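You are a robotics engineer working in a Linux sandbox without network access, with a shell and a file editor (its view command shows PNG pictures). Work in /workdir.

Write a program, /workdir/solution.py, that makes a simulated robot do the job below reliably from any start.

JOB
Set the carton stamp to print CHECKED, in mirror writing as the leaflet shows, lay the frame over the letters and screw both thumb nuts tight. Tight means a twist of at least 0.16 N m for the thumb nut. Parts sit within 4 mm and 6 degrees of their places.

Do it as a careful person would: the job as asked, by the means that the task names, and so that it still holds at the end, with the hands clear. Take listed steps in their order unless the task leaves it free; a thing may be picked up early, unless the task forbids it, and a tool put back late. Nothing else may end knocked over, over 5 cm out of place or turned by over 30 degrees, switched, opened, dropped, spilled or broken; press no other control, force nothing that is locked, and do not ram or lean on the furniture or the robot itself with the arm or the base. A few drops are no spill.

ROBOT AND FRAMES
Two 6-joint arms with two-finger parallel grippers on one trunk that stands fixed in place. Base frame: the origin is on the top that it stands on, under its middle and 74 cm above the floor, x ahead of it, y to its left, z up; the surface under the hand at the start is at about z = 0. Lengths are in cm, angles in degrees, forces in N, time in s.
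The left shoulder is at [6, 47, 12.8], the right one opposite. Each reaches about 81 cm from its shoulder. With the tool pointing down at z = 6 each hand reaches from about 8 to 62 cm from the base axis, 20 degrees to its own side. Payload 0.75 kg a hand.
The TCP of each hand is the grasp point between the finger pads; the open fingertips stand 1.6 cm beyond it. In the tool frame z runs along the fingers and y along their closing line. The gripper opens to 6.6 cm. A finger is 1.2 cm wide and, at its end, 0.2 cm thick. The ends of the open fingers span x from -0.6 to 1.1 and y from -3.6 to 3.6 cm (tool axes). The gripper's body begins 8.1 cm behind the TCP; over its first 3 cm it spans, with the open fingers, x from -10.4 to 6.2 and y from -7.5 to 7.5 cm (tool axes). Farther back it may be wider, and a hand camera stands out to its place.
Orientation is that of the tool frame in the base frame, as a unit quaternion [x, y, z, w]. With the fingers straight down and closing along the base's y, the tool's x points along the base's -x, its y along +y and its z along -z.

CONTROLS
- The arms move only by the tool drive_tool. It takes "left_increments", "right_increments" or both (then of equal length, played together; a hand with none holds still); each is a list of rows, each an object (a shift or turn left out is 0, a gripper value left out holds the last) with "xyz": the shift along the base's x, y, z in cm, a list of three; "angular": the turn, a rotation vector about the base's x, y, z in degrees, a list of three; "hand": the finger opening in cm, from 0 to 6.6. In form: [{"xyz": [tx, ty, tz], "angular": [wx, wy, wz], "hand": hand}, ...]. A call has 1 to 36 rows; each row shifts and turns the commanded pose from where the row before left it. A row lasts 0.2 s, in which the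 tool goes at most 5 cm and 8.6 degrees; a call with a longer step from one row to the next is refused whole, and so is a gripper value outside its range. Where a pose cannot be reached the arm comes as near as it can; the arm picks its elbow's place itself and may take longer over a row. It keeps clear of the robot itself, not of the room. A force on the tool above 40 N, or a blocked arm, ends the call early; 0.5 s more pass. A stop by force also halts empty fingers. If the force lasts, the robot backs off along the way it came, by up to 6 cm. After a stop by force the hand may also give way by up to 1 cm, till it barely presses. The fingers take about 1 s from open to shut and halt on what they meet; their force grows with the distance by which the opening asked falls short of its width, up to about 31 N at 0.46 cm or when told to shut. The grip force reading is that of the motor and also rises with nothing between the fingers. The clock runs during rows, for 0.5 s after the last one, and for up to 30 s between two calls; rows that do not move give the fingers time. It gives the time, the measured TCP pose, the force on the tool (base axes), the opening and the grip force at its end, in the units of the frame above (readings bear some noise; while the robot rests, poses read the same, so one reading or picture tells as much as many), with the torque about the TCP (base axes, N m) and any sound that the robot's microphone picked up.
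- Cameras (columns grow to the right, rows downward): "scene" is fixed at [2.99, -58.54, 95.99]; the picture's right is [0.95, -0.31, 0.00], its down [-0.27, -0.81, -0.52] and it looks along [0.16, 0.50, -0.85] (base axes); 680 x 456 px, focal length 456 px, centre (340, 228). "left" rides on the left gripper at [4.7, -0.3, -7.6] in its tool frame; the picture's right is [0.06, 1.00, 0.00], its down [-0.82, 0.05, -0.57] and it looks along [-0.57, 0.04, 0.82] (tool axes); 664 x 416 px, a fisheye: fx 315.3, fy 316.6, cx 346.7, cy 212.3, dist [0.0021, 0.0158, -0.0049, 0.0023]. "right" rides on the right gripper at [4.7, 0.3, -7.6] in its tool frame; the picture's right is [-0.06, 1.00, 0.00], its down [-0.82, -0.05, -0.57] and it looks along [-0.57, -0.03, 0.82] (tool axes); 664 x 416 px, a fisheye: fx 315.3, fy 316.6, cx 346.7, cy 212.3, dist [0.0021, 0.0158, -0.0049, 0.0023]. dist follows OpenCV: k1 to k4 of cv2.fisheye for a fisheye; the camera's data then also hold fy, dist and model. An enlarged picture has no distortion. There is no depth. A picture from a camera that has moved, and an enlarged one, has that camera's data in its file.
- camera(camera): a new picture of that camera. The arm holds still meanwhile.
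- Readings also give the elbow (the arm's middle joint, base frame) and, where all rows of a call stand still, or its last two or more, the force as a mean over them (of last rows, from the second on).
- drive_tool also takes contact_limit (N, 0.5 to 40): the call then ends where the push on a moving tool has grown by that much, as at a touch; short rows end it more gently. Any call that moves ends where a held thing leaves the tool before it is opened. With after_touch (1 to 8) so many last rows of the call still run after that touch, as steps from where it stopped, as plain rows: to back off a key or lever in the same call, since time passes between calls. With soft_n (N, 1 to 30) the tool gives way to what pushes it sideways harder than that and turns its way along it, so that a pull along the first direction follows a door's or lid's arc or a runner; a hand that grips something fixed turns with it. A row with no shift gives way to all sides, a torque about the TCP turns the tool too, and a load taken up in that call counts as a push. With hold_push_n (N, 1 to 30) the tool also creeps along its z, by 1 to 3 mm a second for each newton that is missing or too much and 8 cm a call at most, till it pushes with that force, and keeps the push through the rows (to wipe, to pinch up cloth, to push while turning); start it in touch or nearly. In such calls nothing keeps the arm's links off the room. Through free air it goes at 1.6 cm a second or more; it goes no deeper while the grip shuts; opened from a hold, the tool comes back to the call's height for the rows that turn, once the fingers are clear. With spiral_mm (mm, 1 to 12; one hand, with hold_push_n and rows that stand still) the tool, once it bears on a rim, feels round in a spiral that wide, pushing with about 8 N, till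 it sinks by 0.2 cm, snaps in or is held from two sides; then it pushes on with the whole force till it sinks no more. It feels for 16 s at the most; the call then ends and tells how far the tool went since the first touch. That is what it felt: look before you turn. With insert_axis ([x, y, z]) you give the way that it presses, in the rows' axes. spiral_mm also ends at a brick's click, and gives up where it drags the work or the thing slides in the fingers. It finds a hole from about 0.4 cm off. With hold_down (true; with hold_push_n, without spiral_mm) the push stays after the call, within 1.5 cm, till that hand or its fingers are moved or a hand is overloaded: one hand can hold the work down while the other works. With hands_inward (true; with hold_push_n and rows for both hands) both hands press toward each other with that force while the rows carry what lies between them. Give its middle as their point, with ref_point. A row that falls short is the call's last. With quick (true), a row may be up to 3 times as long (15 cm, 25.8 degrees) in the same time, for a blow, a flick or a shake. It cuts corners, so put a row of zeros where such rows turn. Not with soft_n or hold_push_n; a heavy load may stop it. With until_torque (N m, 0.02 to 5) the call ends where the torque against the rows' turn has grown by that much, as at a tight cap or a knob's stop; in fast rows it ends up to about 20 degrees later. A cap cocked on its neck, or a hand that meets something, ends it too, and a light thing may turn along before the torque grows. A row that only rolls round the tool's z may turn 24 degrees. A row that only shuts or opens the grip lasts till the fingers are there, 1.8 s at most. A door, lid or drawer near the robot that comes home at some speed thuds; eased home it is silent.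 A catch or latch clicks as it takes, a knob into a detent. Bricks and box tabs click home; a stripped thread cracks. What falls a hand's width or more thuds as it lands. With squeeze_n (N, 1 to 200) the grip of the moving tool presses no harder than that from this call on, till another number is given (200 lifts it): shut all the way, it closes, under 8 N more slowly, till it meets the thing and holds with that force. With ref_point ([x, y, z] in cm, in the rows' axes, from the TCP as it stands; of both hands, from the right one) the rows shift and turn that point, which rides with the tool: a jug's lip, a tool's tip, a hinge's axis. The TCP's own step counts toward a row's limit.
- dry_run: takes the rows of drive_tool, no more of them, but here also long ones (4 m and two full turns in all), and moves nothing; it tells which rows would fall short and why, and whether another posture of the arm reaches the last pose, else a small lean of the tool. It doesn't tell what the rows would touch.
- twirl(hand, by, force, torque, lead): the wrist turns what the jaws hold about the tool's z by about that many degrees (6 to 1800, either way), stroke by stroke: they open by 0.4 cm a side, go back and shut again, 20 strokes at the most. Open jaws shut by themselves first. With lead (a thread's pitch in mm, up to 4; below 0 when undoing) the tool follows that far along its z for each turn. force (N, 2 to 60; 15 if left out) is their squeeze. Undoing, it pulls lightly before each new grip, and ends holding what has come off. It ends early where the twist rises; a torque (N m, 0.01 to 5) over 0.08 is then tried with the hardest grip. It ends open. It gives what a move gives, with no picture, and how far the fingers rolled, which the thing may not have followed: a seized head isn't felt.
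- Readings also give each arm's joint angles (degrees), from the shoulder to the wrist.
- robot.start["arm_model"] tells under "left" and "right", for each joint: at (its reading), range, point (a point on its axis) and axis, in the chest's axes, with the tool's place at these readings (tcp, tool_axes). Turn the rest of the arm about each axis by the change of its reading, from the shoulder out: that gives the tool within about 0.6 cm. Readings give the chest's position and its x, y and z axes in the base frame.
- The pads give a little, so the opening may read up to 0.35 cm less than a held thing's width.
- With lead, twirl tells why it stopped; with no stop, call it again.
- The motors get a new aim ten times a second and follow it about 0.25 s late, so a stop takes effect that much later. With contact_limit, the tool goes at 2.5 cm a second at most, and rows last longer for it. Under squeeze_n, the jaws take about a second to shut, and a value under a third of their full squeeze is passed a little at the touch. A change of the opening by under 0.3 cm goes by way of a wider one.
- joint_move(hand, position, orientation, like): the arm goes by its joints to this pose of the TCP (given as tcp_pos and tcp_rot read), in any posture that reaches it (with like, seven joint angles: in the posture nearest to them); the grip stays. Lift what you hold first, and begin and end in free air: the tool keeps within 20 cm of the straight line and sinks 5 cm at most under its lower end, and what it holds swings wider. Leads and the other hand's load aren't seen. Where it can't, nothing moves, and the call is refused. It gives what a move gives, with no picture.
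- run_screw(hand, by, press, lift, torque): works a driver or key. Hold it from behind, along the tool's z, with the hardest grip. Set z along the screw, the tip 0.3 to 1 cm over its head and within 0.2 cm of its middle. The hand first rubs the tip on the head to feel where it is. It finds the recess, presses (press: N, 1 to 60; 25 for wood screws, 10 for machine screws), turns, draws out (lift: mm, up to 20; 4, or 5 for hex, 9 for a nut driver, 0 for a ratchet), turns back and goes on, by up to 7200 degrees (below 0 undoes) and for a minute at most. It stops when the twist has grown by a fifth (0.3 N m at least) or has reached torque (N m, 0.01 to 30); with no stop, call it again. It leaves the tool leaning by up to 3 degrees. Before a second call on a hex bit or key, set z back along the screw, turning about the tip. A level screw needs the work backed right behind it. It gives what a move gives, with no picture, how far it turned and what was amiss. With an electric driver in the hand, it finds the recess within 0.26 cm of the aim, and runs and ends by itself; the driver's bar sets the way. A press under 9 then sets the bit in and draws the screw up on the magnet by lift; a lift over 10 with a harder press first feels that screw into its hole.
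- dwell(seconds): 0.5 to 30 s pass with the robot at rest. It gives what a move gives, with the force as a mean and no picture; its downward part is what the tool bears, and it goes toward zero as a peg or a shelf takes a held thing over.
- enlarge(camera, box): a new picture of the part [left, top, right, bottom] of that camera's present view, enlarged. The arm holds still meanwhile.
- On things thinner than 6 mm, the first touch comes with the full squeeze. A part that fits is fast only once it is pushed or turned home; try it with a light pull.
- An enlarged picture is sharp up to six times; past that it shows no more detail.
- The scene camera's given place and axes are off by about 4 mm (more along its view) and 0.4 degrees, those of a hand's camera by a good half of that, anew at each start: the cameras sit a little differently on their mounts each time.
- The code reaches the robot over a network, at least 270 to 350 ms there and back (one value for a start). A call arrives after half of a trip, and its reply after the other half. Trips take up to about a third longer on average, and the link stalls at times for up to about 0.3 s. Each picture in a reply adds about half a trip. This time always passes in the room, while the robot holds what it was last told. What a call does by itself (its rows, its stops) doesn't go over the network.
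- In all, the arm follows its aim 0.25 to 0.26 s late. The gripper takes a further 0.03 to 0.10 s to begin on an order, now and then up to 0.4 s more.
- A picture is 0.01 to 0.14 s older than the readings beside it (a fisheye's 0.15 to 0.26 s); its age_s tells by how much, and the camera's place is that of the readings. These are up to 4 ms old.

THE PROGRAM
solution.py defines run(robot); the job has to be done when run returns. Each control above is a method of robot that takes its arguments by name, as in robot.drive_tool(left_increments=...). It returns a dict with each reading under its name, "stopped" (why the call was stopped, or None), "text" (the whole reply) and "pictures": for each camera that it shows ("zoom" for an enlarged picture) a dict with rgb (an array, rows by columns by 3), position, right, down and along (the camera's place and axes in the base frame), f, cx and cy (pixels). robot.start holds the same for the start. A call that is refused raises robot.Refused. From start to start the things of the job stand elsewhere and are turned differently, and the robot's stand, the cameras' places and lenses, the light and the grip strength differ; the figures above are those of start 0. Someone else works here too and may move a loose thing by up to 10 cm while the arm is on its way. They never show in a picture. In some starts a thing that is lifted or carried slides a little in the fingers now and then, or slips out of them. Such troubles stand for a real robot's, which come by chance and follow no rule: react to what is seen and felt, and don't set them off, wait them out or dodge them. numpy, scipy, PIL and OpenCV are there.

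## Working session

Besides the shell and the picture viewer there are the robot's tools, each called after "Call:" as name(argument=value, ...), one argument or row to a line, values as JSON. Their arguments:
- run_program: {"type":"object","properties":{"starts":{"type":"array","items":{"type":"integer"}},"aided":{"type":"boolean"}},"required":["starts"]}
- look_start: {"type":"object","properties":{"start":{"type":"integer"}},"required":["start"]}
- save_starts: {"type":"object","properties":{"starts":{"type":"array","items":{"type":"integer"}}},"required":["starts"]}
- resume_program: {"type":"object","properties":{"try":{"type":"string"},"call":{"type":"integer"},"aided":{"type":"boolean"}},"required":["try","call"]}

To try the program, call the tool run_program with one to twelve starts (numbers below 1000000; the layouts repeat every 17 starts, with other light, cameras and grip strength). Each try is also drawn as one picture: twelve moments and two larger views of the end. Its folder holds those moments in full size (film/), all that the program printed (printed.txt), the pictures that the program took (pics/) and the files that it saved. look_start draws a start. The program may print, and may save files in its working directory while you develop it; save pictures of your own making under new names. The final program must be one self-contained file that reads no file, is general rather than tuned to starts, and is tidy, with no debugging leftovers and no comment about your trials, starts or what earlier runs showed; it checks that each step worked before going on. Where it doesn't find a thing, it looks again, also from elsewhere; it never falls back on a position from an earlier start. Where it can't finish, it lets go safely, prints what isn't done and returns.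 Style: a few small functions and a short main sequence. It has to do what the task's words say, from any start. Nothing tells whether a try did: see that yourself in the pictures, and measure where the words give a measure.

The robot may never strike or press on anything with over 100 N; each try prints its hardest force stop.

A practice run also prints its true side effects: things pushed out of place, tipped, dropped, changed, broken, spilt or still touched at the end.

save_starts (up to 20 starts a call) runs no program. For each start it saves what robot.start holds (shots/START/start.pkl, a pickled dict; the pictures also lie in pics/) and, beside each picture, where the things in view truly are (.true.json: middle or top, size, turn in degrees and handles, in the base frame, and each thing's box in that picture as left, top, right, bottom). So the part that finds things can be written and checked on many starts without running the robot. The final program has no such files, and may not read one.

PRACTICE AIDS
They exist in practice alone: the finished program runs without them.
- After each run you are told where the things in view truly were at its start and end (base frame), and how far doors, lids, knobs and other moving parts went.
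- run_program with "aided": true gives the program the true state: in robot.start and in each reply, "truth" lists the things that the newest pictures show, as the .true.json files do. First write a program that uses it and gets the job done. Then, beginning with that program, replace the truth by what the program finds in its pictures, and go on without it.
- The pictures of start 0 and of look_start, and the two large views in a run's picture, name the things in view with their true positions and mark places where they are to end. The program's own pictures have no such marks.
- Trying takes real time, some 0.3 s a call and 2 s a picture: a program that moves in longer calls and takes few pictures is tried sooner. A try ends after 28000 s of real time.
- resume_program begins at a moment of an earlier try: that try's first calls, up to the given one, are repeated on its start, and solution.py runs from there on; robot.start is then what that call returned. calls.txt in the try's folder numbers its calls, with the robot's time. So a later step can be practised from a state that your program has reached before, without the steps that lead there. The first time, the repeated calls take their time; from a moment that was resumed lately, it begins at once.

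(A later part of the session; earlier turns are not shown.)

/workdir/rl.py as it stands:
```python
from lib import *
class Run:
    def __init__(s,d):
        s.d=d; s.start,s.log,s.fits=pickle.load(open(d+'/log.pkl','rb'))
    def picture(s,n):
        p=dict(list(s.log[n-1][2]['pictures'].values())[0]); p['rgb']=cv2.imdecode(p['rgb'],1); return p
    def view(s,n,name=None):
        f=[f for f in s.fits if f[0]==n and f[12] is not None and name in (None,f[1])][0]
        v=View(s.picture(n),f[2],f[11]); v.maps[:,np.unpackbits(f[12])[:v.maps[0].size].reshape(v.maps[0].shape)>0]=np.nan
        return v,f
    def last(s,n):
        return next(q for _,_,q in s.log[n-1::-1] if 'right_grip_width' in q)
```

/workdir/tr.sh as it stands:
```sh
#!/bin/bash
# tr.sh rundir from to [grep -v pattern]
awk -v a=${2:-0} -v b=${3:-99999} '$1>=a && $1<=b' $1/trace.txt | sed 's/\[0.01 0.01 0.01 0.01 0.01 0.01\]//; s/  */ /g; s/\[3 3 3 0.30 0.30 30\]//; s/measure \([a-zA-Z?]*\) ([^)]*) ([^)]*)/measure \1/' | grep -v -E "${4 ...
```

```bash
cd /workdir && cat src/d_arm.py
```

```text
# ------------------------------------------------------------------ the arms

POINT_DOWN = pose(turn=(0, 180, 0))
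TRAVEL_HEIGHT = 18.3


def row(motion):
    return {"xyz": motion[:3].tolist(), "angular": motion[3:].tolist()}


class Thing:
    def __init__(self, shape, T, sure=False):
        self.shape, self.pose, self.sure = shape, T, sure

    @property
    def at(self):
        return self.pose[:3, 3]

    def hull(self, margin=0.0):
        return apply(self.pose, self.shape.corners + margin * np.sign(self.shape.corners))


class Alignment:
    """Kalman filter for the stamp's place and for how far each hand truly lies from its reading.

    A hand's error is a sum of smooth terms in its posture and a local term that fades away from the last picture."""
    SIGMAS = np.repeat([(0.5, 4), (0.3, 1.3), (0.3, 1.3), (0.3, 1.3), (0.06, 0.3), (0.06, 0.3), (0.08, 0.4)], 3, axis=1).ravel()

    def __init__(self):
        self.state, self.covariance = np.zeros(87), spread(*self.SIGMAS, *self.SIGMAS, 5, 5, 20)
        self.first_stamp = None

    @property
    def stamp(self):
        x, y, yaw = self.state[84:]
        return nudge(self.first_stamp, np.array([x, y, 0, 0, 0, yaw]))

    @staticmethod
    def nearness(A, B):
        distance = norm(gap(A, B) / [10, 10, 10, 80, 80, 80])
        return 0.99 * np.exp(-0.1 * distance - distance ** 2)

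    def slopes(self, arm, reading):
        out = reading[:3, 3] - arm.shoulder
        azimuth, roll = heading(out), np.radians(heading(reading[:3, 1]) - heading(out))
        terms = [1, (norm(out[:2]) - 45) / 20, out[2] / 15, (abs(azimuth) - 55) / 45, np.cos(roll), np.sin(roll), self.nearness(arm.looked_from, reading)]
        H = np.zeros((6, 87))
        H[:, 42 * arm.number:][:, :42] = np.kron(terms, np.kron(np.eye(2), pose(turn=(0, 0, azimuth))[:3, :3]))
        return H

    def error(self, arm, reading):
        return self.slopes(arm, reading) @ self.state

    def loosen(self, arm):
        """Trust the hand's place less, after a picture that didn't agree with it."""
        local = np.arange(36, 42) + 42 * arm.number
        self.covariance[local, local] += 16 * self.SIGMAS[36:] ** 2

    def advance(self, arm, reading):
        kept, local = np.ones(87), np.arange(36, 42) + 42 * arm.number
        kept[local] = self.nearness(arm.looked_from, reading)
        self.state, self.covariance = kept * self.state, kept * self.covariance * kept[:, None]
        self.covariance[local, local] += (1 - kept[local] ** 2) * self.SIGMAS[36:] ** 2
        arm.looked_from = reading

    def measure(self, view, shape, expected, sigmas, reach=0.0):
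        """Fit a thing that is expected within these sigmas and learn from it; gives its pose, or None if it doesn't fit."""
        self.advance(view.arm, view.reading)
        lever = np.eye(6)
        lever[:3, 3:] = np.cross(np.radians(np.eye(3)), expected[:3, 3] - view.reading[:3, 3]).T
        H = -lever @ self.slopes(view.arm, view.reading)
        H[[0, 1, 5], [84, 85, 86]] = shape.name == "stamp"
        doubt = H @ self.covariance @ H.T + spread(*sigmas)
        found = locate(view, shape, expected, doubt, reach)
        surprise = gap(expected, found.pose)
        if found.share < 0.45 + 0.3 * ramp(norm(surprise / [1, 1, 1, 3, 3, 3]), 0.5, 1.3) or surprise @ inv(doubt) @ surprise > 60:
            return None
        gain = self.covariance @ H.T @ inv(doubt)
        self.state = self.state + gain @ surprise
        self.covariance = self.covariance - gain @ (doubt - found.covariance) @ gain.T
        before = view.camera
        return view.refresh().camera @ inv(before) @ found.pose


class HandView(View):
    """A picture from a hand, without the fingers."""

    def __init__(self, arm, picture, reading):
        self.arm, self.reading = arm, reading
        super().__init__(picture, None, arm.tone)
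        self.refresh()
        for finger in fingers(arm.opening):
            self.hide(apply(self.tool, finger))

    def refresh(self):
        self.tool = self.arm.truly(self.reading)
        self.camera = self.tool @ self.arm.mount
        return self


class Arm:
    """One arm with its hand camera. Poses given to it and taken from it are true poses, as far as they are known."""
    UPPER, FORE, HAND = 30.6, 30.0, 20.0

    def __init__(self, robot, side, alignment):
        self.robot, self.side, self.alignment, self.number = robot, side, alignment, int(side == "right")
        self.shoulder = np.add(robot.start["arm_model"][side]["point"][1], robot.start["chest position"])
        self.held, self.grip, self.barred = None, None, []
        self.note(robot.start)
        self.looked_from, self.fisheye = self.reading, robot.start["pictures"][side]
        self.tone, self.mount = table_tone(self.fisheye["rgb"]), inv(self.reading) @ camera_pose(self.fisheye)

    def calibrate(self, views):
        """Find where the camera truly sits, by the open fingertips that all these pictures have in common."""
        view = View(dict(self.fisheye, rgb=np.median([view.lens["rgb"] for view in views], 0)), self.mount, self.tone)
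        _, start = search([view], OPEN_TIPS, [pose((0, 0, FINGER_END + z)) for z in np.arange(-1.2, 1.3, 0.15)], 1.2, 0.1)[0]
        self.mount = pose((0, 0, FINGER_END)) @ inv(fit(view, OPEN_TIPS, start, start, spread(*[0.3] * 6), 0.3).pose) @ self.mount

    def note(self, reply):
        self.reading, self.opening = pose(reply[self.side + "_tcp_pos"]), reply[self.side + "_grip_width"]
        self.reading[:3, :3] = Rotation.from_quat(reply[self.side + "_tcp_rot"]).as_matrix()
        self.push, self.twist = reply[self.side + "_contact_force"][2], -self.reading[:3, 2] @ reply[self.side + "_moment"]

    def truly(self, reading):
        return nudge(reading, self.alignment.error(self, reading))

    def as_read(self, T):
        return nudge(T, -self.alignment.error(self, nudge(T, -self.alignment.error(self, T))))

    @property
    def tool(self):
        return self.truly(self.reading)

    def posture(self, reading):
        """Stretch from shoulder to wrist, the wrist's bend, and its roll as the tool's heading against the arm's."""
        wrist = reading[:3, 3] - self.HAND * reading[:3, 2] - self.shoulder
        stretch, level = norm(wrist), unit(wrist * [1, 1, 0])
        corner = np.arccos(np.clip((stretch ** 2 + self.FORE ** 2 - self.UPPER ** 2) / (2 * stretch * self.FORE), -1, 1))
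        slope = np.arcsin(wrist[2] / stretch) - corner
        forearm = level * np.cos(slope) + UP * np.sin(slope)
        hinge = unit(np.cross(forearm, reading[:3, 2])) @ reading[:3, :3]
        return stretch, np.degrees(np.arccos(forearm @ reading[:3, 2])), np.degrees(np.arctan2(-hinge[0], hinge[1])), heading(wrist)

    def strain(self, T):
        """0 for an easy pose, growing toward the arm's limits, infinite beyond them."""
        stretch, bend, roll, _ = self.posture(self.as_read(T))
        if not (16 < stretch < 60 and 20 < bend < 124 and abs(roll) < 172) or any(norm((T - other) * [9, 9, 9, 1]) < 2 for other in self.barred):
            return np.inf
        return ramp(stretch, 55, 59) ** 2 + ramp(abs(roll), 145, 168) ** 2 + 10 * (stretch > 59 or bend > 122 or abs(roll) > 168)

    def leaned(self, reading):
        """The pose, with the tool leaning outward as far as it takes to reach it."""
        axis = np.cross(unit((reading[:3, 3] - self.shoulder) * [1, 1, 0]), UP)
        for _ in range(30):
            stretch, bend, *_ = self.posture(reading)
            if stretch > 58.5 or bend > 120:
                reading = nudge(reading, np.r_[0, 0, 0, 2 * axis])
        return reading

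    def unwound(self, reading):
        """A pose as place, lean and heading, the heading counted so that the wrist never rolls through its stop."""
        lean = tipping(-UP, reading[:3, 2])
        _, _, roll, azimuth = self.posture(reading)
        yaw = heading((pose(turn=-lean) @ reading)[:3, 1]) - 90
        return np.r_[reading[:3, 3], lean[:2], azimuth + roll + wrap(yaw - azimuth - roll)]

    def path(self, readings, step, turn):
        """Rows that go in straight lines through these read poses, with a halt at each corner."""
        marks, rows = [self.unwound(T) for T in (self.reading, *readings)], []
        for a, b in zip(marks, marks[1:]):
            count = int(max(norm(b[:3] - a[:3]) / step, norm(b[3:] - a[3:]) / turn)) + 1
            poses = [pose(m[:3], (*m[3:5], 0)) @ pose(turn=(0, 0, m[5])) for m in np.linspace(a, b, count + 1)]
            rows += [row(gap(A, B)) for A, B in zip(poses, poses[1:])] + [{}]
        return rows[:-1]

    def route(self, goal):
        """Read poses that lead up and across the table, above everything on it, to over this one."""
        return [self.leaned(raised(T, max(0, TRAVEL_HEIGHT - T[2, 3]))) for T in (self.reading, goal)]

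    def reaches(self, T):
        """Whether the hand can travel to T and a little lower without meeting the arm's limits or the robot itself."""
        goal = self.as_read(raised(T, -0.4))
        rows = self.path([*self.route(goal), goal], 20, 40)
        short = f" {len(rows)} (" in self.robot.dry_run(**{self.side + "_increments": rows})["text"]
        self.barred += [T] * short
        return not short

    def drive(self, rows, **options):
        for first in range(0, len(rows), 36):
            reply = self.robot.drive_tool(**{self.side + "_increments": rows[first:first + 36]}, **options)
            self.note(reply)
            if self.held and (self.opening < 1.0 or "left the tool" in (reply["stopped"] or "")):
                name, self.held = self.held.shape.name, None
                raise Trouble(f"the {name} has slipped out of the fingers")
            if reply["stopped"]:
                return reply["stopped"]

    def glide(self, reading, step=4.0):
        """Go straight to this read pose, without correction."""
        stopped = self.drive(self.path([reading], step, 7.5))
        if stopped:
            raise Trouble(f"the {self.side} arm was stopped: {stopped}")

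    def travel(self, T, settle=0.5, level=False):
        """Go along the route and come down to T. With level, a mere turn is made on the spot."""
        goal = self.as_read(T)
        if norm(gap(self.reading, goal)[:2]) > 2.5 or norm(gap(self.reading, goal)[3:]) > 20 and not level:
            up, over = self.route(goal)
            if self.reading[2, 3] < TRAVEL_HEIGHT - 2:
                self.glide(up, step=3)
            self.glide(over)
        if settle:
            self.move(T, settle)

    def move(self, T, within=0.1):
        """Go straight to T and correct till the hand is there or bears on something."""
        goal, lag = self.as_read(T), np.zeros(6)
        for _ in range(6):
            before, miss = self.reading, gap(self.reading, goal)
            if norm(miss[:2]) < within and abs(miss[2]) < 0.08 + within and norm(miss[3:]) < 0.4 + 3 * within:
                return
            if norm(miss[:3]) < 1.5:
                miss[:3] = np.clip(miss[:3], -2 - lag[:3], 2 - lag[:3])
            stopped = self.drive(self.path([nudge(before, miss)], 2, 7.5), **({"contact_limit": 20} if -4 < miss[2] < -0.8 else {}))
            lag += miss - gap(before, self.reading)
            if stopped or self.push > 8:
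                self.glide(raised(self.reading, 0.25))
                if self.reading[2, 3] > goal[2, 3] + 0.7 or norm(gap(self.reading, goal)[:2]) > within + 1:
                    raise Trouble("something is in the hand's way")
                return
        if norm(gap(self.reading, goal)[:3]) > within + 0.7:
            raise Trouble(f"the {self.side} hand does not get to its goal")

    def sink(self, T, step=0.25):
        """Come down to T in short steps, each corrected sideways, till the hand is there or rests on something.

        The joints then keep turning one way, so their backlash doesn't throw the hand aside."""
        goal, resting = self.as_read(T), 0
        for _ in range(30):
            miss, touching = gap(self.reading, goal), self.push > 4.5
            resting += touching
            if miss[2] > -0.12 or resting > 3:
                return
            self.glide(nudge(self.reading, np.r_[0.7 * miss[:2], -step * (not touching), 0.7 * miss[3:]]))

    def open(self, width):
        self.held = None
        self.drive([{"hand": width}])

    def close(self, squeeze=200):
        self.drive([{"hand": 0}], squeeze_n=squeeze)

    def roll(self, angle, step, pitch=0.0, **options):
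        """Turn clockwise about the tool's axis, advancing by pitch with each full turn."""
        count = int(np.ceil(abs(angle) / step))
        return self.drive([row(np.kron([pitch / 360, 1], self.reading[:3, 2]) * angle / count)] * count, **options)

    def press(self, force, rows, way=-UP):
        """Creep along this true direction till the hand pushes with that force."""
        way = self.reading[:3, :3] @ self.tool[:3, :3].T @ way
        return self.drive([{}] * rows, hold_push_n=force, insert_axis=way.tolist())

    def look(self, points=None, least=110):
        """A picture from this hand; enlarged about the points, if there are any."""
        if points is None:
            picture = self.robot.camera(camera=self.side)["pictures"][self.side]
        else:
            height, width = self.fisheye["rgb"].shape[:2]
            pixels = project(self.fisheye, self.tool @ self.mount, points).clip(0, (width, height))
            size = np.clip(np.ptp(pixels, axis=0).max(), least, height - 2)
            corner = ((pixels.min(0) + pixels.max(0) - size) / 2).clip(0, (width - size, height - size))
            picture = self.robot.enlarge(camera=self.side, box=np.int32([*corner, *corner + size]).tolist())["pictures"]["zoom"]
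        return HandView(self, picture, self.reading)
```

```bash
cd /workdir && cat src/e_scene.py src/f_plan.py
```

```text
# ------------------------------------------------------------------ finding the things

UPRIGHT, OVERTURNED = (0, 0, 0), pose(turn=(180, 0, 0))
LYING = ((0, 90, 0), (0, -90, 0), (102, 0, 0), (-102, 0, 0), (180, 0, 0))
SIDES = {"left": 1, "right": -1}
# Places (x, y on the arm's own side, heading) from which a hand surveys the table, and others for a second look.
STATIONS = ([(22, 6, 0), (37, 9, 0), (45, 24, 0), (30, 24, 0), (15, 22, 0), (1, 22, 0)],
            [(8, 6, 60), (28, 4, 90), (40, 14, 120), (44, 36, 0), (27, 38, 0), (9, 26, 150)])
# What gives things away: their shapes (none: upright letters), a colour, its least share, the height and the areas
# of its patches, how far the things usually lie above their floor, and the least share of a fit that counts.
Clue = collections.namedtuple("Clue", "shapes colour level height areas lift least")
CLUES = (Clue([FRAME], BLUE, 0.5, 1.9, (25, 260), 0.8, 0.7), Clue([], BLUE, 0.12, 2.7, (0.3, 5), 0, 0.72),
         Clue([NUT], GOLD, 0.4, 0.8, (2, 14), 0, 0.66), Clue(LETTERS, WHITE, 0.6, 1.8, (2, 25), 0, 0.66),
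         Clue(LETTERS, BLUE, 0.12, 1.5, (0.15, 5), 0, 0.66))


def resting(shape, at, turn, yaw):
    """The shape's pose when it rests on the point at, turned over by turn and then about the vertical."""
    T = pose(turn=(0, 0, yaw)) @ pose(turn=turn)
    return pose(at - UP * (shape.points @ T[2, :3]).min()) @ T


def plan_view(view, colour, middle, steps):
    """A level square of points about middle, and the share of the colour at each."""
    points = np.stack(np.broadcast_arrays(steps, steps[:, None], 0), -1) + middle
    return points, view.read(points, np.full(len(steps), colour))


def blobs(view, colour, level, height, areas):
    """Middles of the patches of this colour, taken to lie at that height, with an area (cm2) in the given range."""
    steps = np.arange(-0.9, 0.9, 0.006) * (view.eye[2] - height)
    points, shares = plan_view(view, colour, np.r_[view.eye[:2], height], steps)
    _, _, stats, middles = cv2.connectedComponentsWithStats(cv2.morphologyEx(np.uint8(shares > level), cv2.MORPH_CLOSE, np.ones((3, 3))))
    return [points[int(row + 0.5), int(column + 0.5)] for size, (column, row) in zip(stats[1:, 4], middles[1:])
            if areas[0] < size * (steps[1] - steps[0]) ** 2 < areas[1]]


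@functools.cache
def template(block, yaw):
    points = np.stack(np.broadcast_arrays(np.arange(-16, 17) / 10, np.arange(-16, 17)[:, None] / 10, 1.3), -1)
    return cv2.GaussianBlur(np.float32(block.colour_at(apply(pose(turn=(0, 0, -yaw)), points)) == BLUE), (0, 0), 0.7)


def read_letter(view, top):
    """The upright block whose letter best matches the picture about the point top; its share is how well it does."""
    points, blue = plan_view(view, BLUE, top, np.arange(-26, 27) / 10)
    tries = []
    for block, yaw in itertools.product(LETTERS, range(0, 360, 6)):
        _, match, _, (column, row) = cv2.minMaxLoc(cv2.matchTemplate(np.nan_to_num(blue), template(block, yaw), cv2.TM_CCOEFF_NORMED))
        tries.append((match, block, pose(points[row + 16, column + 16] - block.half * UP, (0, 0, yaw))))
    match, block, T = max(tries, key=lambda t: t[0])
    found = fit(view, block, T, T, spread(1, 1, 0.5, 3, 3, 8), 0.3)
    return found._replace(share=match * (found.blue > 0.45))


def attitudes(shape):
    """The ways in which the shape usually lies and all other ways, as turns, and the headings to try with each."""
    if shape is FRAME:
        return [UPRIGHT], grid(range(-60, 61, 30), range(-60, 61, 15), [0]), range(0, 180, 5)
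    if shape is NUT:
        return [UPRIGHT], grid((22, 45, 67, 90), [0], [0]), range(0, 360, 20)
    return LYING, [(*turn, 0) for tilt in range(25, 160, 26) for turn in ring(tilt, corners=10)], range(0, 360, 15)


def recognise(view, at, shape, floor, plausible):
    """The best plausible fit of the shape, lying in any way at the height floor, on the line of sight through at."""
    (*stages, yaws), reach, best = attitudes(shape), 5.0 if shape is FRAME else 1.5, NO_FIT
    for turns, tilt, handicap in zip(stages, (3, 15), (0, 0.08)):
        poses = [resting(shape, floor * UP, turn, yaw) for turn in turns for yaw in yaws]
        for T in poses:
            T[:3, 3] = view.eye + (at - view.eye) * (T[2, 3] - view.eye[2]) / (at[2] - view.eye[2])
        ranked = search([view], shape, [T for T in poses if shape is not FRAME or abs(T[:3, 2] @ unit(at - view.eye)) > 0.3], reach, reach / 7)
        for T in [T for score, T in ranked[:4 + len(poses) // 40] if score > 0.2]:
            found = fit(view, shape, T, T, spread(1, 1, 0.7, tilt, tilt, 12), min(0.3 * reach, 1))
            if found.share - handicap > best.share and plausible(found):
                best = found._replace(share=found.share - handicap)
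        if best.share > 0.8:
            break
    return best._replace(share=best.share - 0.012 * (shape in LETTERS) * max(0, norm(at - view.eye) - 37))


def refit(view, shape, T):
    """Fit a shape that was last seen in the pose T."""
    reach, round_ = 2.0 if shape is FRAME else 1.4, shape is NUT and abs(T[2, 2]) > 0.9
    start = search([view], shape, [nudge(T, np.r_[np.zeros(5), yaw]) for yaw in ((0,) if round_ else range(-12, 13, 3))], reach, reach / 10)[0][1]
    return fit(view, shape, start, start, spread(1, 1, 0.7, 4, 4, 1 if round_ else 8), 0.4)


def upright(T):
    return T[2, 2] > 0.9


class Scene:
    """What is known of the table: the stamp, the leaflet, the loose things and the things already in place."""

    def __init__(self, robot):
        self.robot, self.alignment = robot, Alignment()
        self.arms = [Arm(robot, side, self.alignment) for side in ("right", "left")]
        self.views, self.loose, self.placed, self.frame_rests = [], [], [], []
        self.leaflet = self.busy = None

    @property
    def stamp(self):
        return self.alignment.stamp

    @property
    def landmark(self):
        names = [thing.shape.name for thing in self.placed]
        return stamp_shape(sum(name in BLOCKS for name in names), FRAME.name in names)

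    def use(self, arm):
        """Park the other arm before this one works."""
        if self.busy not in (None, arm):
            self.busy.travel(pose((24, 42 * SIDES[self.busy.side], 26)) @ POINT_DOWN, settle=0)
        self.busy = arm
        return arm

    def tour(self, stations):
        views = []
        for arm in self.arms:
            arm.open(6.6)
            looks = []
            for x, y, yaw in stations:
                self.use(arm).travel(pose((x, y * SIDES[arm.side], 31), (0, 0, -yaw * SIDES[arm.side])) @ POINT_DOWN, settle=0)
                looks.append(arm.look())
            if not self.views:
                arm.calibrate(looks)
            views += [HandView(arm, view.lens, view.reading) for view in looks]
        return views

    def survey(self, stations):
        views = self.tour(stations)
        self.views = (self.views + views)[-24:]
        if self.alignment.first_stamp is None:
            views = self.views
            if not self.find_stamp():
                return False
            self.find_leaflet()
        self.scan(views)
        return True

    def find_stamp(self):
        tries = [(*search([view], stamp_shape(), [pose(at, (0, 0, yaw)) for yaw in range(-180, 0, 5)], 2, 0.4)[0], view)
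                 for view in self.views for at in blobs(view, WOOD, 0.5, STAMP_TOP, (25, 80))]
        for score, T, view in sorted(tries, key=lambda t: -t[0])[:3]:
            self.alignment.first_stamp = T
            if score > 0.3 and self.sight_stamp(view, 1.5):
                for other in sorted(self.views, key=lambda v: norm(v.eye - T[:3, 3])):
                    self.sight_stamp(other.refresh(), 3)
                return True
        self.alignment.first_stamp = None
        return False

    def sight_stamp(self, view, reach):
        """Bring the hand's place and the stamp's into agreement."""
        for thing in self.placed:
            if thing.shape is NUT:
                view.hide(apply(self.stamp, thing.hull(0.1)))
        return self.alignment.measure(view, self.landmark, self.stamp, (0.02, 0.02, 0.02, 0.1, 0.1, 0.1), reach) is not None

    def find_leaflet(self):
        views = [view.refresh() for view in self.views if view.eye[0] > 20]
        poses = [resting(LEAFLET, np.array([x, y, 0]), (63, 0, 0), yaw) for x, y, yaw in grid((48, 64), (-24, -8, 8), range(-118, -60, 7))]
        _, T = search(views, LEAFLET, poses, 8, 1.15)[0]
        _, self.leaflet = search(views, LEAFLET, [nudge(T, np.r_[np.zeros(5), yaw]) for yaw in range(-6, 7, 2)], 2, 0.5)[0]

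    def surroundings(self):
        """Boxes (pose, half sizes, rounding) for the leaflet and the robot's own feet."""
        boxes = [(self.leaflet @ pose((0, 0, -2)), (21.3, 15, 2.3), 0), (pose(), (0, 0, 1.5), 4.6), (pose((0, 0, 4), (0, -25, 0)), (0, 0, 60), 2.6)]
        return boxes + [(pose(arm.shoulder * [1, 1, 0]), (0, 0, 12), 8) for arm in self.arms]

    def fixtures(self):
        """Boxes for all that stands fast: the surroundings and the stamp in its stand."""
        foot = raised(self.stamp, -STAMP_TOP)
        boxes = [(foot, half, 0) for half in ((12.1, 3.6, 8.3), (11.5, 2.8, STAMP_TOP), (12.5, 4.3, 0.4), (14.8, 1.2, 0.8))]
        return self.surroundings() + boxes + [(self.stamp @ pose(T[:3, 3] / [1, 1, 2]), (0, 0, 0.7), 0.3) for T in NUT_PLACES]

    def things(self, but=None):
        """Boxes for the things; the frame's takes in its rest."""
        boxes = [(thing.pose, thing.shape.half + (0, 1.4 * (thing.shape is FRAME), 0), 0) for thing in self.loose if thing is not but]
        return boxes + [(self.stamp @ thing.pose, thing.shape.half, 0) for thing in self.placed]

    def missing(self, shapes):
        """Those of these shapes that the job needs more of than are known."""
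        known = collections.Counter(thing.shape for thing in self.loose + self.placed)
        return [shape for shape in collections.Counter(PARTS) - known if shape in shapes]

    def plausible(self, found):
        """Whether a fit is well in view and has room beside all that is known."""
        at = found.pose[None, :3, 3]
        free = at[0, 2] > STAMP_TOP or at[0, 2] > -0.8 and clearance(at, self.fixtures()) > 0.9 * found.shape.half.min()
        return free and found.seen > 0.7 and clearance(at, self.things()) > 0.15

    def patches(self, views, clue, floor):
        """Patches of things on that floor that nothing known accounts for: for each place, the nearest three as (view, point)."""
        top, seeds = [(self.stamp, (12, 3.4, 3), 0)], []
        screens = self.surroundings() if FRAME in clue.shapes else self.fixtures() + top
        hulls = [thing.hull(0.4) for thing in self.loose] + [apply(self.stamp, part) for part in STAMP_METAL if clue.colour == WHITE]
        hulls += [apply(self.stamp, thing.hull()) for thing in self.placed if thing.shape is not FRAME]
        for view in views:
            rest = HandView(view.arm, view.lens, view.reading)
            for hull in hulls:
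                rest.hide(hull)
            for at in blobs(rest, clue.colour, clue.level, floor + clue.height, clue.areas):
                on_table = -10 < at[0] < 66 and abs(at[1]) < 58 and clearance(np.linspace(at, view.eye, 60), screens) > 0
                if clearance(at[None], top) == 0 if floor else on_table:
                    seeds.append((view, at))
        seeds.sort(key=lambda seed: norm(seed[1] - seed[0].eye))
        while seeds:
            at, reach = seeds[0][1], np.sqrt(clue.areas[1]).clip(2.5, 7)
            group, seeds = ([seed for seed in seeds if (norm(seed[1] - at) < reach) == same] for same in (True, False))
            yield group[:3]

    def scan(self, views):
        """Add the loose things, on the table or on the stamp, that these pictures show and that are not yet known."""
        views = [view.refresh() for view in views]
        for clue, floor in itertools.product(CLUES, (0, STAMP_TOP)):
            for group in self.patches(views, clue, floor):
                best = NO_FIT
                for (view, at), shape in itertools.product(group, self.missing(clue.shapes) if clue.shapes else [None]):
                    if best.share < 0.85:
                        found = recognise(view, at, shape, floor + clue.lift, self.plausible) if shape else read_letter(view, at)
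                        best = found if found.share > best.share and self.plausible(found) else best
                if best.share > clue.least:
                    self.loose.append(Thing(best.shape, best.pose))

    def identify(self, view, thing):
        """The best fit for a thing in a picture from close by; it may have toppled, or be another letter than was thought."""
        guesses, block = [thing], thing.shape in LETTERS
        if block and not thing.sure:
            read = read_letter(view, thing.at + UP * (1.35 if upright(thing.pose) else 2.7 - thing.at[2]))
            if read.share > 0.8:
                guesses = [read] if upright(thing.pose) else [read, thing]
        fits = [refit(view, guess.shape, guess.pose) for guess in guesses]
        fits = [found for found in fits if not (block and upright(found.pose) and found.blue < 0.7)]
        if not any(found.share > 0.75 or found.blue > 0.85 for found in fits):
            floor = apply(thing.pose, thing.shape.points)[:, 2].min()
            fits += [recognise(view, thing.at, shape, floor, lambda found: found.seen > 0.7) for shape in {thing.shape, *self.missing(LETTERS * block)}]
        return max(fits, key=lambda found: found.share, default=NO_FIT)

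    def inspect(self, arm, thing):
        """Measure a loose thing from close by. If it isn't there as expected, take stock of what is."""
        view = arm.look(thing.hull(1.2 if upright(thing.pose) else 1.8))
        found = self.identify(view, thing)
        if found.share < 0.55:
            self.loose = [other for other in self.loose if other is not thing and (other.sure or norm(other.at - thing.at) > 4)]
            self.scan([arm.look()])
            raise Trouble(f"the {thing.shape.name} is not where it was seen")
        T = found.pose @ OVERTURNED if found.shape is NUT and found.pose[:3, 2] @ thing.pose[:3, 2] < -0.5 else found.pose
        tilt = tipping(T[:3, 2], UP)
        levelled = self.alignment.measure(view, found.shape, nudge(T, np.r_[0, 0, 0, tilt]), (3, 3, 3, 0.3, 0.3, 30)) if norm(tilt) < 4 else None
        thing.shape, thing.pose, thing.sure = found.shape, T if levelled is None else levelled, upright(T)

    def look_around(self, at):
        """Look at this part of the table from two sides."""
        arm = self.use(min(self.arms, key=lambda arm: norm(at - arm.shoulder) - 15 * (arm is self.busy)))
        arm.open(6.6)
        out, views = (at - arm.shoulder) * [1, 1, 0], []
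        for turn in (-45, 45):
            tool = pose(arm.shoulder * [1, 1, 0] + unit(out) * np.clip(norm(out) - 3, 22, 48) + 25 * UP, (0, 0, heading(out) + turn)) @ POINT_DOWN
            if clearance(apply(tool, BODY), self.fixtures()) > 2:
                arm.travel(tool, settle=0)
                views.append(arm.look())
        self.scan(views)


def bare(views, at, unseen):
    """Whether each point of the table about at shows as wood in one of the views; hidden points count as unseen."""
    points = np.array([(*point, 0) for radius in (1, 2, 3) for point in ring(radius)]) + at
    wood = [np.nan_to_num(view.read(points[None], np.array([WOOD]))[0], nan=unseen) for view in views]
    return np.max(wood, axis=0).min() > 0.5


def clearance(points, boxes):
    """How far the points stay from the boxes."""
    least = np.inf
    for T, half, rounding in boxes:
        out = np.maximum(abs((points - T[:3, 3]) @ T[:3, :3]) - half, 0)
        least = min(least, np.sqrt((out * out).sum(1).min()) - rounding)
    return least


# ------------------------------------------------------------------ choosing grips and resting places

# hand: the tool's pose in the thing's frame; regrips: how often the thing must be set down before it can go to its place.
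Grip = collections.namedtuple("Grip", "hand opening cost regrips")
Pick = collections.namedtuple("Pick", "cost arm grip direct total")
LOOK_BACK = 7.0
REGRIP_COST = 5.0


def backed(tool, distance):
    return tool @ pose((0, 0, -distance))


def grips(shape):
    def grip(yaw, lean, side, pinch, opening, regrips, cost=0.0):
        hand = pose(turn=(0, 0, yaw)) @ POINT_DOWN @ pose(turn=(0, lean, 0)) @ pose(turn=(side, 0, 0)) @ pose(np.negative(pinch))
        return Grip(hand, opening, cost + abs(side) / 10 + (not regrips) * abs(lean) / 10, regrips)

    if shape is FRAME:
        middle = [grip(yaw, lean, 0, (0.28, 0, depth), 6.6, 0, depth - 1.2) for yaw, lean, depth in grid((0, 180), (0, 12, -12, 24, -24), (1.2, 1.5))]
        off_middle = [grip(yaw, 0, 0, (0.28 + x, 0, 1.5), 6.6, 1, abs(x)) for yaw, x in grid((0, 180), (2, -2, 4, -4))]
        ends = [grip(yaw, lean, 0, (0.28, y, 1.5 + abs(lean) / 95), 6.0, 1, 3) for yaw, lean, y in grid((90, 270), (0, 25, -25, 40, -40), (8.9, -8.9))]
        return middle + off_middle + ends
    if shape is NUT:
        pinches = {0: 1.3, 15: 1.3, 25: 1.3, 36: 1.4, 48: 1.45, 132: 1.45, 144: 1.4, 180: 1.35}
        return [grip(yaw, lean, 0, (0.1 if depth < 1.4 else 0.28, 0, depth), 3.8, (size > 15) + (size > 90) + (size > 150))
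                for yaw in range(0, 360, 20) for size, depth in pinches.items() for lean in {size, -size}]
    leans = (0, 10, 20, 30, 40, 50, 60, 75, 90, 105, 130, 140, 180)
    wide = [grip(yaw, lean, 0, (0.28, 0, 1.25), 5.2, 0, 1) for yaw in (0, 180) for lean in (0, 10, -10)]
    return wide + [grip(yaw, way * lean, side, (0.28, 0, 1.25), 3.3 if yaw % 180 else 4.2, (yaw % 180 + abs(side) > 0 or lean > 10) + (lean > 55) + (lean > 145))
            for yaw in (0, 90, 180, 270) for lean in leans for way in (1, -1) for side in (0, 15, -15)
            if (way > 0 or lean % 180) and (lean < 100 or yaw % 180)]


def equivalents(shape, T):
    """The poses in which the shape looks the same as in T."""
    step = 20 if shape is NUT else 180 if shape in (FRAME, BLOCKS["H"]) else 360
    return [T @ pose(turn=(0, 0, yaw)) for yaw in range(0, 360, step)]


def easiest(arm, hand, goals):
    return min((arm.strain(T @ hand) + arm.strain(raised(T, 4) @ hand), k) for k, T in enumerate(goals))


class Planner:
    """Finds the next move that brings a thing toward its place, setting it down on the way where that is needed."""

    def __init__(self, scene, thing, place):
        self.scene, self.shape, self.obstacles = scene, thing.shape, scene.fixtures() + scene.things(but=thing)
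        goals, self.options = equivalents(thing.shape, scene.stamp @ place), []
        for arm, grip in itertools.product(scene.arms, grips(thing.shape)):
            ahead = REGRIP_COST * grip.regrips or min(easiest(arm, grip.hand, goals)[0], REGRIP_COST)
            if thing.shape is FRAME and grip.regrips:
                ahead += easiest(arm, grip.hand, scene.frame_rests or [thing.pose])[0]
            self.options.append(Pick(grip.cost + ahead, arm, grip, ahead < REGRIP_COST, None))
        self.takers = {option.arm for option in self.options if option.direct}
        self.options = sorted((option._replace(cost=option.cost + (option.arm not in self.takers)) for option in self.options), key=lambda o: o.cost)

    def effort(self, arm, tool, opening, floor):
        """How awkward it is to bring the hand to this pose along its own axis; infinite if it can't be done."""
        if tool[2, 2] > -0.55:
            return np.inf
        cost = arm.strain(tool) + arm.strain(backed(tool, LOOK_BACK)) + 4 * (1 + tool[2, 2])
        for points, least, ample, lowest in ((np.concatenate(fingers(opening)), 0.25, 1.0, 0.03), (BODY, 0.8, 3.0, 0.9)):
            if cost < np.inf:
                room = clearance(apply(tool, np.concatenate([points - back * UP for back in (0.3, 2, 4, LOOK_BACK)])), self.obstacles)
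                tight = 8 * ramp(room, ample, least) ** 4 + 10 * (room < least)
                cost += tight if room > least / 5 and apply(tool, points)[:, 2].min() > floor + lowest else np.inf
        return cost

    def cost(self, plan, T):
        floor = min((self.shape.points @ T[2, :3]).min() + T[2, 3], 0.7)
        return plan.cost + self.effort(plan.arm, T @ plan.grip.hand, plan.grip.opening, floor)

    def pick(self, T, bound=np.inf):
        """The best way to pick the thing up from the pose T, or None if there is none that costs less than bound."""
        best = None
        for option in self.options:
            if option.cost >= bound:
                break
            cost = self.cost(option, T)
            if cost < bound:
                best, bound = option._replace(total=cost), cost
        return best

    def proven_pick(self, T):
        """The best pick that the robot itself finds within reach."""
        plan = self.pick(T)
        while plan and not self.scene.use(plan.arm).reaches(T @ plan.grip.hand):
            plan = self.pick(T)
        return plan

    def spots(self, arm):
        """Bare places on the table, the best first: roomy, near the stamp, and within reach of this arm and the one that goes on."""
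        ranked, spots = [], []
        for at in grid(np.arange(5, 54, 1.5), np.arange(-42, 43, 1.5), [0]):
            distance = {other: norm((at - other.shoulder)[:2]) for other in self.scene.arms}
            reach = max(55, distance[arm], min((distance[taker] for taker in self.takers), default=0))
            if min(distance.values()) > 24 and distance[arm] < 62 and (room := clearance(at[None], self.obstacles)) > 3.5:
                ranked.append((norm(at - self.scene.stamp[:3, 3]) / 5 - min(room, 10) + reach, *at))
        for _, *at in sorted(ranked):
            if len(spots) < 40 and all(norm(other - at) > 2.9 for other in spots) and bare(self.scene.views, at, 0):
                spots.append(np.array(at))
        return spots

    def rest(self, arm, opening, spots):
        """Where to set the held thing down so that it goes on most easily; it may be let go a little tilted."""
        hand, best, bound = inv(arm.grip), None, np.inf
        if self.shape is FRAME:
            return (self.scene.frame_rests[easiest(arm, hand, self.scene.frame_rests)[1]],) * 2
        others = np.outer((90, -90, 180), unit(hand[:3, 1] * [1, 1, 0])) if self.shape is NUT else LYING[:4]
        turns = [turn for turn in (UPRIGHT, *others) if (pose(turn=turn) @ hand)[2, 2] < -0.35]
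        for turn, at, yaw in itertools.product(turns, spots, range(0, 360, 30)):
            if bound < 0.2 + (REGRIP_COST + 2) * round(norm(turn) / 90):
                break
            T = resting(self.shape, at, turn, yaw)
            upright_tool = tipping((T @ hand)[:3, 2], -UP)
            tilted = nudge(T, np.r_[0, 0, 0, unit(upright_tool) * np.clip(norm(upright_tool) - 32, 0, 16)])
            tilted = raised(tilted, -apply(tilted, self.shape.points)[:, 2].min())
            cost = self.effort(arm, tilted @ hand, opening, -0.3)
            onward = self.pick(T, bound - cost) if cost < bound else None
            if onward:
                best, bound = (tilted, T), cost + onward.total
        return best
```

```bash
cd /workdir && cat tt.sh; cat drop.py; cat build.py; grep -n -i "At the\|slip\|inject" runs/023_start9/printed.txt | head -30; grep -n -i "At the\|slip\|inject" runs/023_start6/printed.txt | head -30
```

```text
#!/bin/bash
./tr.sh $1 ${2:-28} ${3:-9999} "measure|move|read_letter|sink|observe|reaches|> find|recover|> approach|> lay|roll|> screw|press|close|< set_|> set_l|< lay${4:+|$4}" 400 | sed 's/<bound method.*>> //; s/<function.*> //; s/([^)]*) \[[^]]*\] = None//; s/= None//' | cut -c1-190
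def experiment(robot):
    seed=int(abs(robot.start['right_contact_force'][0])*1000+robot.start['pictures']['right']['rgb'].sum()%9973)+SALT
    rng=np.random.default_rng(seed); job=Job(robot); state=dict(at=None,left=0,name=None)
    letters=seed%2==0 if MODE is None else MODE
    say('letters',letters)
    pick=Job.pick; drive=Arm.drive; look=Job.look_around
    def pick2(s,thing,plan):
        pick(s,thing,plan)
        state['at']=rng.uniform(0.3,9) if state['left']>0 and rng.random()<(0.7 if thing.shape in LETTERS else 0.95) else None
    def drive2(arm,rows,**o):
        if arm.held and state['at'] is not None and 'xyz' in rows[0] and 'until_torque' not in o:
            if state['at']<0.2*len(rows)+0.6:
                k=min(int(state['at']/0.2),len(rows)-1); state['at']=None; state['left']-=1; state['name']=arm.held.shape.name
                rows=rows[:k+3]; rows[k]=dict(rows[k],hand=min(arm.opening+0.8,6.6)); held=arm.held; arm.held=None
                drive(arm,rows); drive(arm,[{},{}]); arm.close(); say('INJECT',held.shape.name,brief(arm.tool))
                if arm.opening>1: arm.held=held; return
                raise Trouble('injected slip')
            state['at']-=0.2*len(rows)+0.9
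        return drive(arm,rows,**o)
    def look2(s,at):
        n=len(TAP.log); before=list(s.loose); look(s,at); T={}
        for e in TAP.log[n:]:
            tr=e[2].get('truth') or []
            for t in (tr['things'] if isinstance(tr,dict) else tr):
                nm=t['name']; nm=nm[7].upper() if nm.startswith('letter') else 'nut' if 'nut' in nm else 'frame' if nm=='type frame' else None
                if nm and nm==state['name']: T[nm+str(t.get('centre'))]='%s%s y%s t%s'%(nm,t.get('centre'),t.get('yaw'),t.get('tilt'))
        say('DROPPED',*T.values(),'| FOUND',*[show(t) for t in s.loose if t not in before])
    Job.pick=pick2; Arm.drive=drive2; Job.look_around=look2
    steps=[(job.set_letter,b,p) for b,p in zip(TYPE,LETTER_PLACES)]+[(job.lay_frame,FRAME,FRAME_PLACE)] if letters else [(job.lay_frame,FRAME,FRAME_PLACE)]+[(job.screw_nut,NUT,p) for p in NUT_PLACES]
    job.survey(STATIONS[0])
    for step,shape,place in steps:
        state['left']=2 if shape is FRAME or not letters else 1
        ok=job.persist(step,shape,place); print(shape.name,ok,end='; ')
        if not ok and shape is not NUT: break
    job.retire()
_print=print
def print(*a,**k):
    if not str(a[0]).startswith('At the'): _print(*a,**k)
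SALT=0; MODE=True
import sys,glob
src=''.join(open(f).read() for f in sorted(glob.glob('/workdir/src/[a-y]_*.py'))).rstrip()+'\n'
if sys.argv[1:]!=['final']:
    ex=open(sys.argv[1]).read() if sys.argv[1:] else ''
    src+='\n\n'+ex+'\nVIZ=""\nTRACED='+open('/workdir/traced.txt').read()+open('/workdir/dev.py').read()
open('/workdir/solution.py','w').write(src); compile(src,'s','exec'); print(len(src.splitlines()),'lines')
```

```bash
cd /workdir && cat dev.py; cat t32.py | head -60; cat ed.py
```

```text
# ==================================================================== development logging
import pickle, time, traceback, os
exec(VIZ)
class Tap:
    def __init__(s, robot):
        s._r=robot; s.start=robot.start; s.Refused=robot.Refused; s.log=[]; s.t=0; s.npic=0
    def __getattr__(s, name):
        def call(**kw):
            r=getattr(s._r,name)(**kw); s.t=r.get('time_s',s.t)
            q=dict(r)
            if r.get('pictures'):
                q['pictures']={k:dict(p,rgb=cv2.imencode('.png',p['rgb'],[cv2.IMWRITE_PNG_COMPRESSION,1])[1]) for k,p in r['pictures'].items()}; s.npic+=1
            s.log.append((name,kw,q)); s.last=r
            if r.get('stopped'): say('STOPPED',name,r['stopped'])
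            odd=[l for l in r.get('text','').split('\n') if 'sound' in l or 'heard' in l or 'crack' in l]
            if odd: say('SOUND',odd)
            if len(s.log)%40==0: open('trace.txt','w').write('\n'.join(LINES)+'\n')
            return r
        return call
TAP=None; LINES=[]
def say(*a):
    LINES.append('%4d %6.1f '%(len(TAP.log),TAP.t)+' '.join(('%.2f'%x if isinstance(x,(float,np.floating)) else str(x)) for x in a))
np.set_printoptions(precision=2,suppress=True,linewidth=200)
def brief(T): return '(%.2f %.2f %.2f y%.1f t%.1f)'%(*T[:3,3],heading(T[:3,0]),np.degrees(np.arccos(np.clip(T[2,2],-1,1))))
def show(x):
    if isinstance(x,Thing): return x.shape.name+brief(x.pose)
    if isinstance(x,Arm): return x.side
    if isinstance(x,Pick): return 'Pick(%.2f %s hand%s %s)'%(x.total,x.arm.side,brief(x.grip.hand),x.direct)
    if isinstance(x,Shape): return x.name
    if isinstance(x,Fit): return 'nofit' if x.shape is None else '%s%s sh%.2f bl%.2f seen%.2f'%(x.shape.name,brief(x.pose),x.share,x.blue,x.seen)
    if isinstance(x,np.ndarray): return brief(x) if x.shape==(4,4) else str(x) if x.size<9 else '[..]'
    if isinstance(x,(list,tuple)): return '['+' '.join(show(y) for y in x[:7])+']'
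    if isinstance(x,(View,Scene,Alignment)) or type(x).__name__ in ('Job','dict_values'): return ''
    return '%.2f'%x if isinstance(x,(float,np.floating)) else str(x)
def trace(owner,name,enter=False,extra=None):
    f=owner[name] if isinstance(owner,dict) else getattr(owner,name)
    def g(*a,**k):
        args=' '.join(show(x) for x in a); n=len(TAP.log)
        if enter: say('>',name,args)
        try: r=f(*a,**k)
        except Trouble as e:
            say('!',name,e); raise
        say('<' if enter else ' ',name,'' if enter else args,'=',show(r),extra(a,r,len(TAP.log)-n) if extra else ''); return r
    if isinstance(owner,dict): owner[name]=g
    else: setattr(owner,name,g)
FITS=[]
_fit=fit
def fit(view,shape,start,expected,doubt,reach):
    r=_fit(view,shape,start,expected,doubt,reach)
    if not hasattr(view,'n'): view.n=len(TAP.log)
    FITS.append((view.n,shape.name,view.camera,r.pose,r.share,r.blue,r.seen,start,expected,doubt,reach,getattr(getattr(view,'arm',None),'tone',None),np.packbits(np.isnan(view.maps[0])) if not FITS or FITS[-1][0]!=view.n or FITS[-1][1]!=shape.name else None,(len(shape.prisms)-1,shape.prisms[0][0]==BLUE) if shape.name=='stamp' else None))
    view.lastfit=r
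    return r
_hv=HandView.__init__
def _hv2(s,*a): s.n=len(TAP.log); _hv(s,*a)
HandView.__init__=_hv2
trace(Arm,'move',extra=lambda a,r,n:'n%d miss %s F %s'%(n,gap(a[0].tool,a[1]),TAP.last.get(a[0].side+'_contact_force')))
trace(Alignment,'measure',extra=lambda a,r,n:'#%d sh%.2f e %s'%(a[1].n,a[1].lastfit.share,a[0].error(a[1].arm,a[1].reading)))
trace(globals(),'recognise',extra=lambda a,r,n:'#%d'%a[0].n)
trace(globals(),'read_letter',extra=lambda a,r,n:'#%d'%a[0].n)
trace(Arm,'press',extra=lambda a,r,n:'tool %s F %s | %s'%(brief(a[0].tool),TAP.last.get(a[0].side+'_contact_force'),' '.join(l for l in TAP.last['text'].split('\n') if not l.startswith(('left','right','time_s','chest')))))
trace(Arm,'roll',extra=lambda a,r,n:'tool %s j6 %.0f w %.2f twist %.2f F %s'%(brief(a[0].tool),TAP.last[a[0].side+'_joint angles'][6],a[0].opening,a[0].twist,TAP.last[a[0].side+'_contact_force']))
#extra=lambda a,r,n:'tool %s w %.2f %s'%(brief(a[0].tool),a[0].opening,' '.join(l for l in TAP.last['text'].split('\n') if not l.startswith(('left','right','time_s','chest','stopped')))))
trace(Job,'check',extra=lambda a,r,n:'#%d sh%.2f miss %s'%(len(TAP.log),FITS[-1][4],gap(a[3],a[2].pose)))
trace(Arm,'close',extra=lambda a,r,n:'w %.2f'%a[0].opening)
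trace(Scene,'inspect',extra=lambda a,r,n:'#%d'%len(TAP.log)); trace(Scene,'survey',extra=lambda a,r,n:' '.join(show(t) for t in a[0].loose)+' stamp'+brief(a[0].stamp)+' leaflet'+brief(a[0].leaflet))
trace(Job,'measure_held',extra=lambda a,r,n:'#%d sh%.2f grip %s'%(a[2].n,a[2].lastfit.share,gap(POINT_DOWN if a[1].grip[0,0]<0 else pose(turn=(180,0,0)),a[1].grip)))
trace(Job,'observe',extra=lambda a,r,n:str(gap(np.eye(4),r)))
if 'Job' in globals():
    for n in TRACED:
        if hasattr(Job,n): trace(Job,n,True)
        elif n in globals(): trace(globals(),n,True)
_run=globals().get('experiment') or run
def run(robot):
    global TAP
    TAP=Tap(robot); t=time.time(); c=time.process_time()
    try: _run(TAP)
    except Exception: say(traceback.format_exc()); print(traceback.format_exc()[-1500:])
    finally:
        open('trace.txt','w').write('\n'.join(LINES)+'\n')
        pickle.dump((robot.start,TAP.log,FITS),open('log.pkl','wb'))
        print('calls %d pics %d sim %.0f real %.0f cpu %.0f troubles %d'%(len(TAP.log),TAP.npic,TAP.t,time.time()-t,time.process_time()-c,sum('! set_letter' in l or '! lay_frame' in l or '! screw_nut' in l for l in LINES)))
trace(Arm,'sink',extra=lambda a,r,n:'n%d miss %s F %s'%(n,gap(a[0].tool,a[1]),TAP.last.get(a[0].side+'_contact_force')))
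trace(Arm,'reaches',extra=lambda a,r,n:'' if r else TAP.last['text'][:150])
from rl import *
CASES=[('015_start50',48,'D',(21.2,-13.1,9.9),82),('015_start42',287,'C',(25.5,-14.9,9.7),92),('015_start42',289,'C',(25.5,-14.9,9.7),92),
('015_start42',507,'H',(23.4,-13.4,11.2),27),('015_start42',509,'H',(23.4,-13.4,11.2),27),('015_start48',81,'D',(8.5,0.1,1.0),90),
('015_start42',289,'E',(18,-10,0.8),90),('015_start39',73,'frame',(17.4,-9.9,2.0),45),('015_start39',75,'frame',(17.4,-9.9,2.0),45),
('019_start36',857,'nut',(30.1,0.2,10.8),45),('019_start36',862,'nut',(30.1,0.2,10.8),45),('019_start36',864,'nut',(30.1,0.2,10.8),45)]
SH={**BLOCKS,'nut':NUT,'frame':FRAME}
RUNS={}
def getview(d,n):
    r=RUNS.setdefault(d,None) or Run('runs/'+d); RUNS[d]=r
    p=r.picture(n); side=r.log[n-1][1]['camera']
    f=min((f for f in r.fits if f[0]>0 and r.log[f[0]-1][1].get('camera')==side and f[11] is not None),key=lambda f:abs(f[0]-n))
    cam=f[2] if f[0]==n else camera_pose(p)@inv(camera_pose(r.picture(f[0])))@f[2]
    v=View(p,cam,f[11])
    q=r.last(n); T=tool(q,side); T=cam@inv(camera_pose(p))@T
    for fg in fingers(q[side+'_grip_width']): v.hide(apply(T,fg))
    return v
def draw(v,shape,T,text,size=330,half=3.5):
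    c=v.project(T[None,:3,3])[0]; h=int(max(half,shape.half[0]*1.1)*v.lens['f']/norm(T[:3,3]-v.eye)); sc=size/(2*h)
    M=np.array([[sc,0,size/2-sc*c[0]],[0,sc,size/2-sc*c[1]]]); im=cv2.warpAffine(v.lens['rgb'],M,(size,size),flags=cv2.INTER_CUBIC)
    for u in v.project(shape.outline(T,v.eye,creases=True)[0])@M[:,:2].T+M[:,2]: cv2.circle(im,(int(u[0]),int(u[1])),1,(255,0,0),-1)
    return label(im,text)
def search2(view,shape,poses,reach,step,creases):
    shifts=grid(*[np.arange(-reach,reach+step/2,step)]*2,[0]); found=[]
    for T in poses:
        points,normals,colours=view.outline(shape,T,most=150,creases=creases)
        inner,outer=(view.read((points+side*0.7*step*normals)[:,None]+shifts,colours) for side in (-1,1))
        d=inner-outer; d=np.where((colours>=CREASE)[:,None],np.minimum(abs(d)*creases,1),d)
        seen=np.isfinite(d).sum(0)
        score=np.nansum(d,0)/(0.6*seen+0.4*len(points)+1e-6)
        found.append((score.max(),pose(shifts[score.argmax()])@T))
    return sorted(found,key=lambda f:-f[0])
def attitudes(shape):
    if shape is FRAME: return [pose(turn=(0,0,y))@pose(turn=(0,b,0))@pose(turn=(a,0,0)) for y,b,a in grid(range(0,180,5),range(-60,61,15),range(-60,61,30))]
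    if shape is NUT: return [pose()]+[pose(turn=(0,0,y))@pose(turn=(t,0,0)) for t,y in grid((22,45,67,90),range(0,360,20))]
    return [pose(turn=(0,0,y))@pose(turn=(t,0,0))@pose(turn=(0,0,s)) for t in range(0,181,30) for s in range(0,360 if t%180 else 1,30 if 50<t<130 else 45) for y in range(0,360,15)]
if __name__=='__main__':
  ims=[]
  for d,n,name,at,tilt in CASES:
    v=getview(d,n); shape=SH[name]; at=np.array(at)+[0.3,0.3,0]; reach=2.5 if shape is FRAME else 1.2
    for cr in (0,2):
        t0=time.process_time(); poses=[pose(at)@A for A in attitudes(shape)]
        res=search2(v,shape,poses,reach,reach/6,cr); t1=time.process_time()
        fits=[fit(v,shape,T,T,spread(1,1,0.7,15,15,15),0.4*reach) for _,T in res[:12]]
        k=int(np.argmax([f.share for f in fits])); f=fits[k]
        print(d,n,name,cr,len(poses),'%.1fs %.1fs'%(t1-t0,time.process_time()-t1),'score %.2f rank %d'%(res[0][0],k),f.pose[:3,3]-at,'tilt %.0f/%d'%(np.degrees(np.arccos(f.pose[2,2])),tilt),'sh %.2f bl %.2f'%(f.share,f.blue),np.sort([f.share for f in fits])[::-1][:6],flush=True)
        ims.append(draw(v,shape,f.pose,'%s %d %s c%d %.2f'%(d[-2:],n,name,cr,f.share)))
  mont(ims,'v/a.png',6)
def sub(path,*pairs):
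    p='/workdir/src/'+path; s=open(p).read()
    for a,b in zip(pairs[::2],pairs[1::2]):
        assert s.count(a)==1,(path,s.count(a),a[:70]); s=s.replace(a,b)
    open(p,'w').write(s)
```

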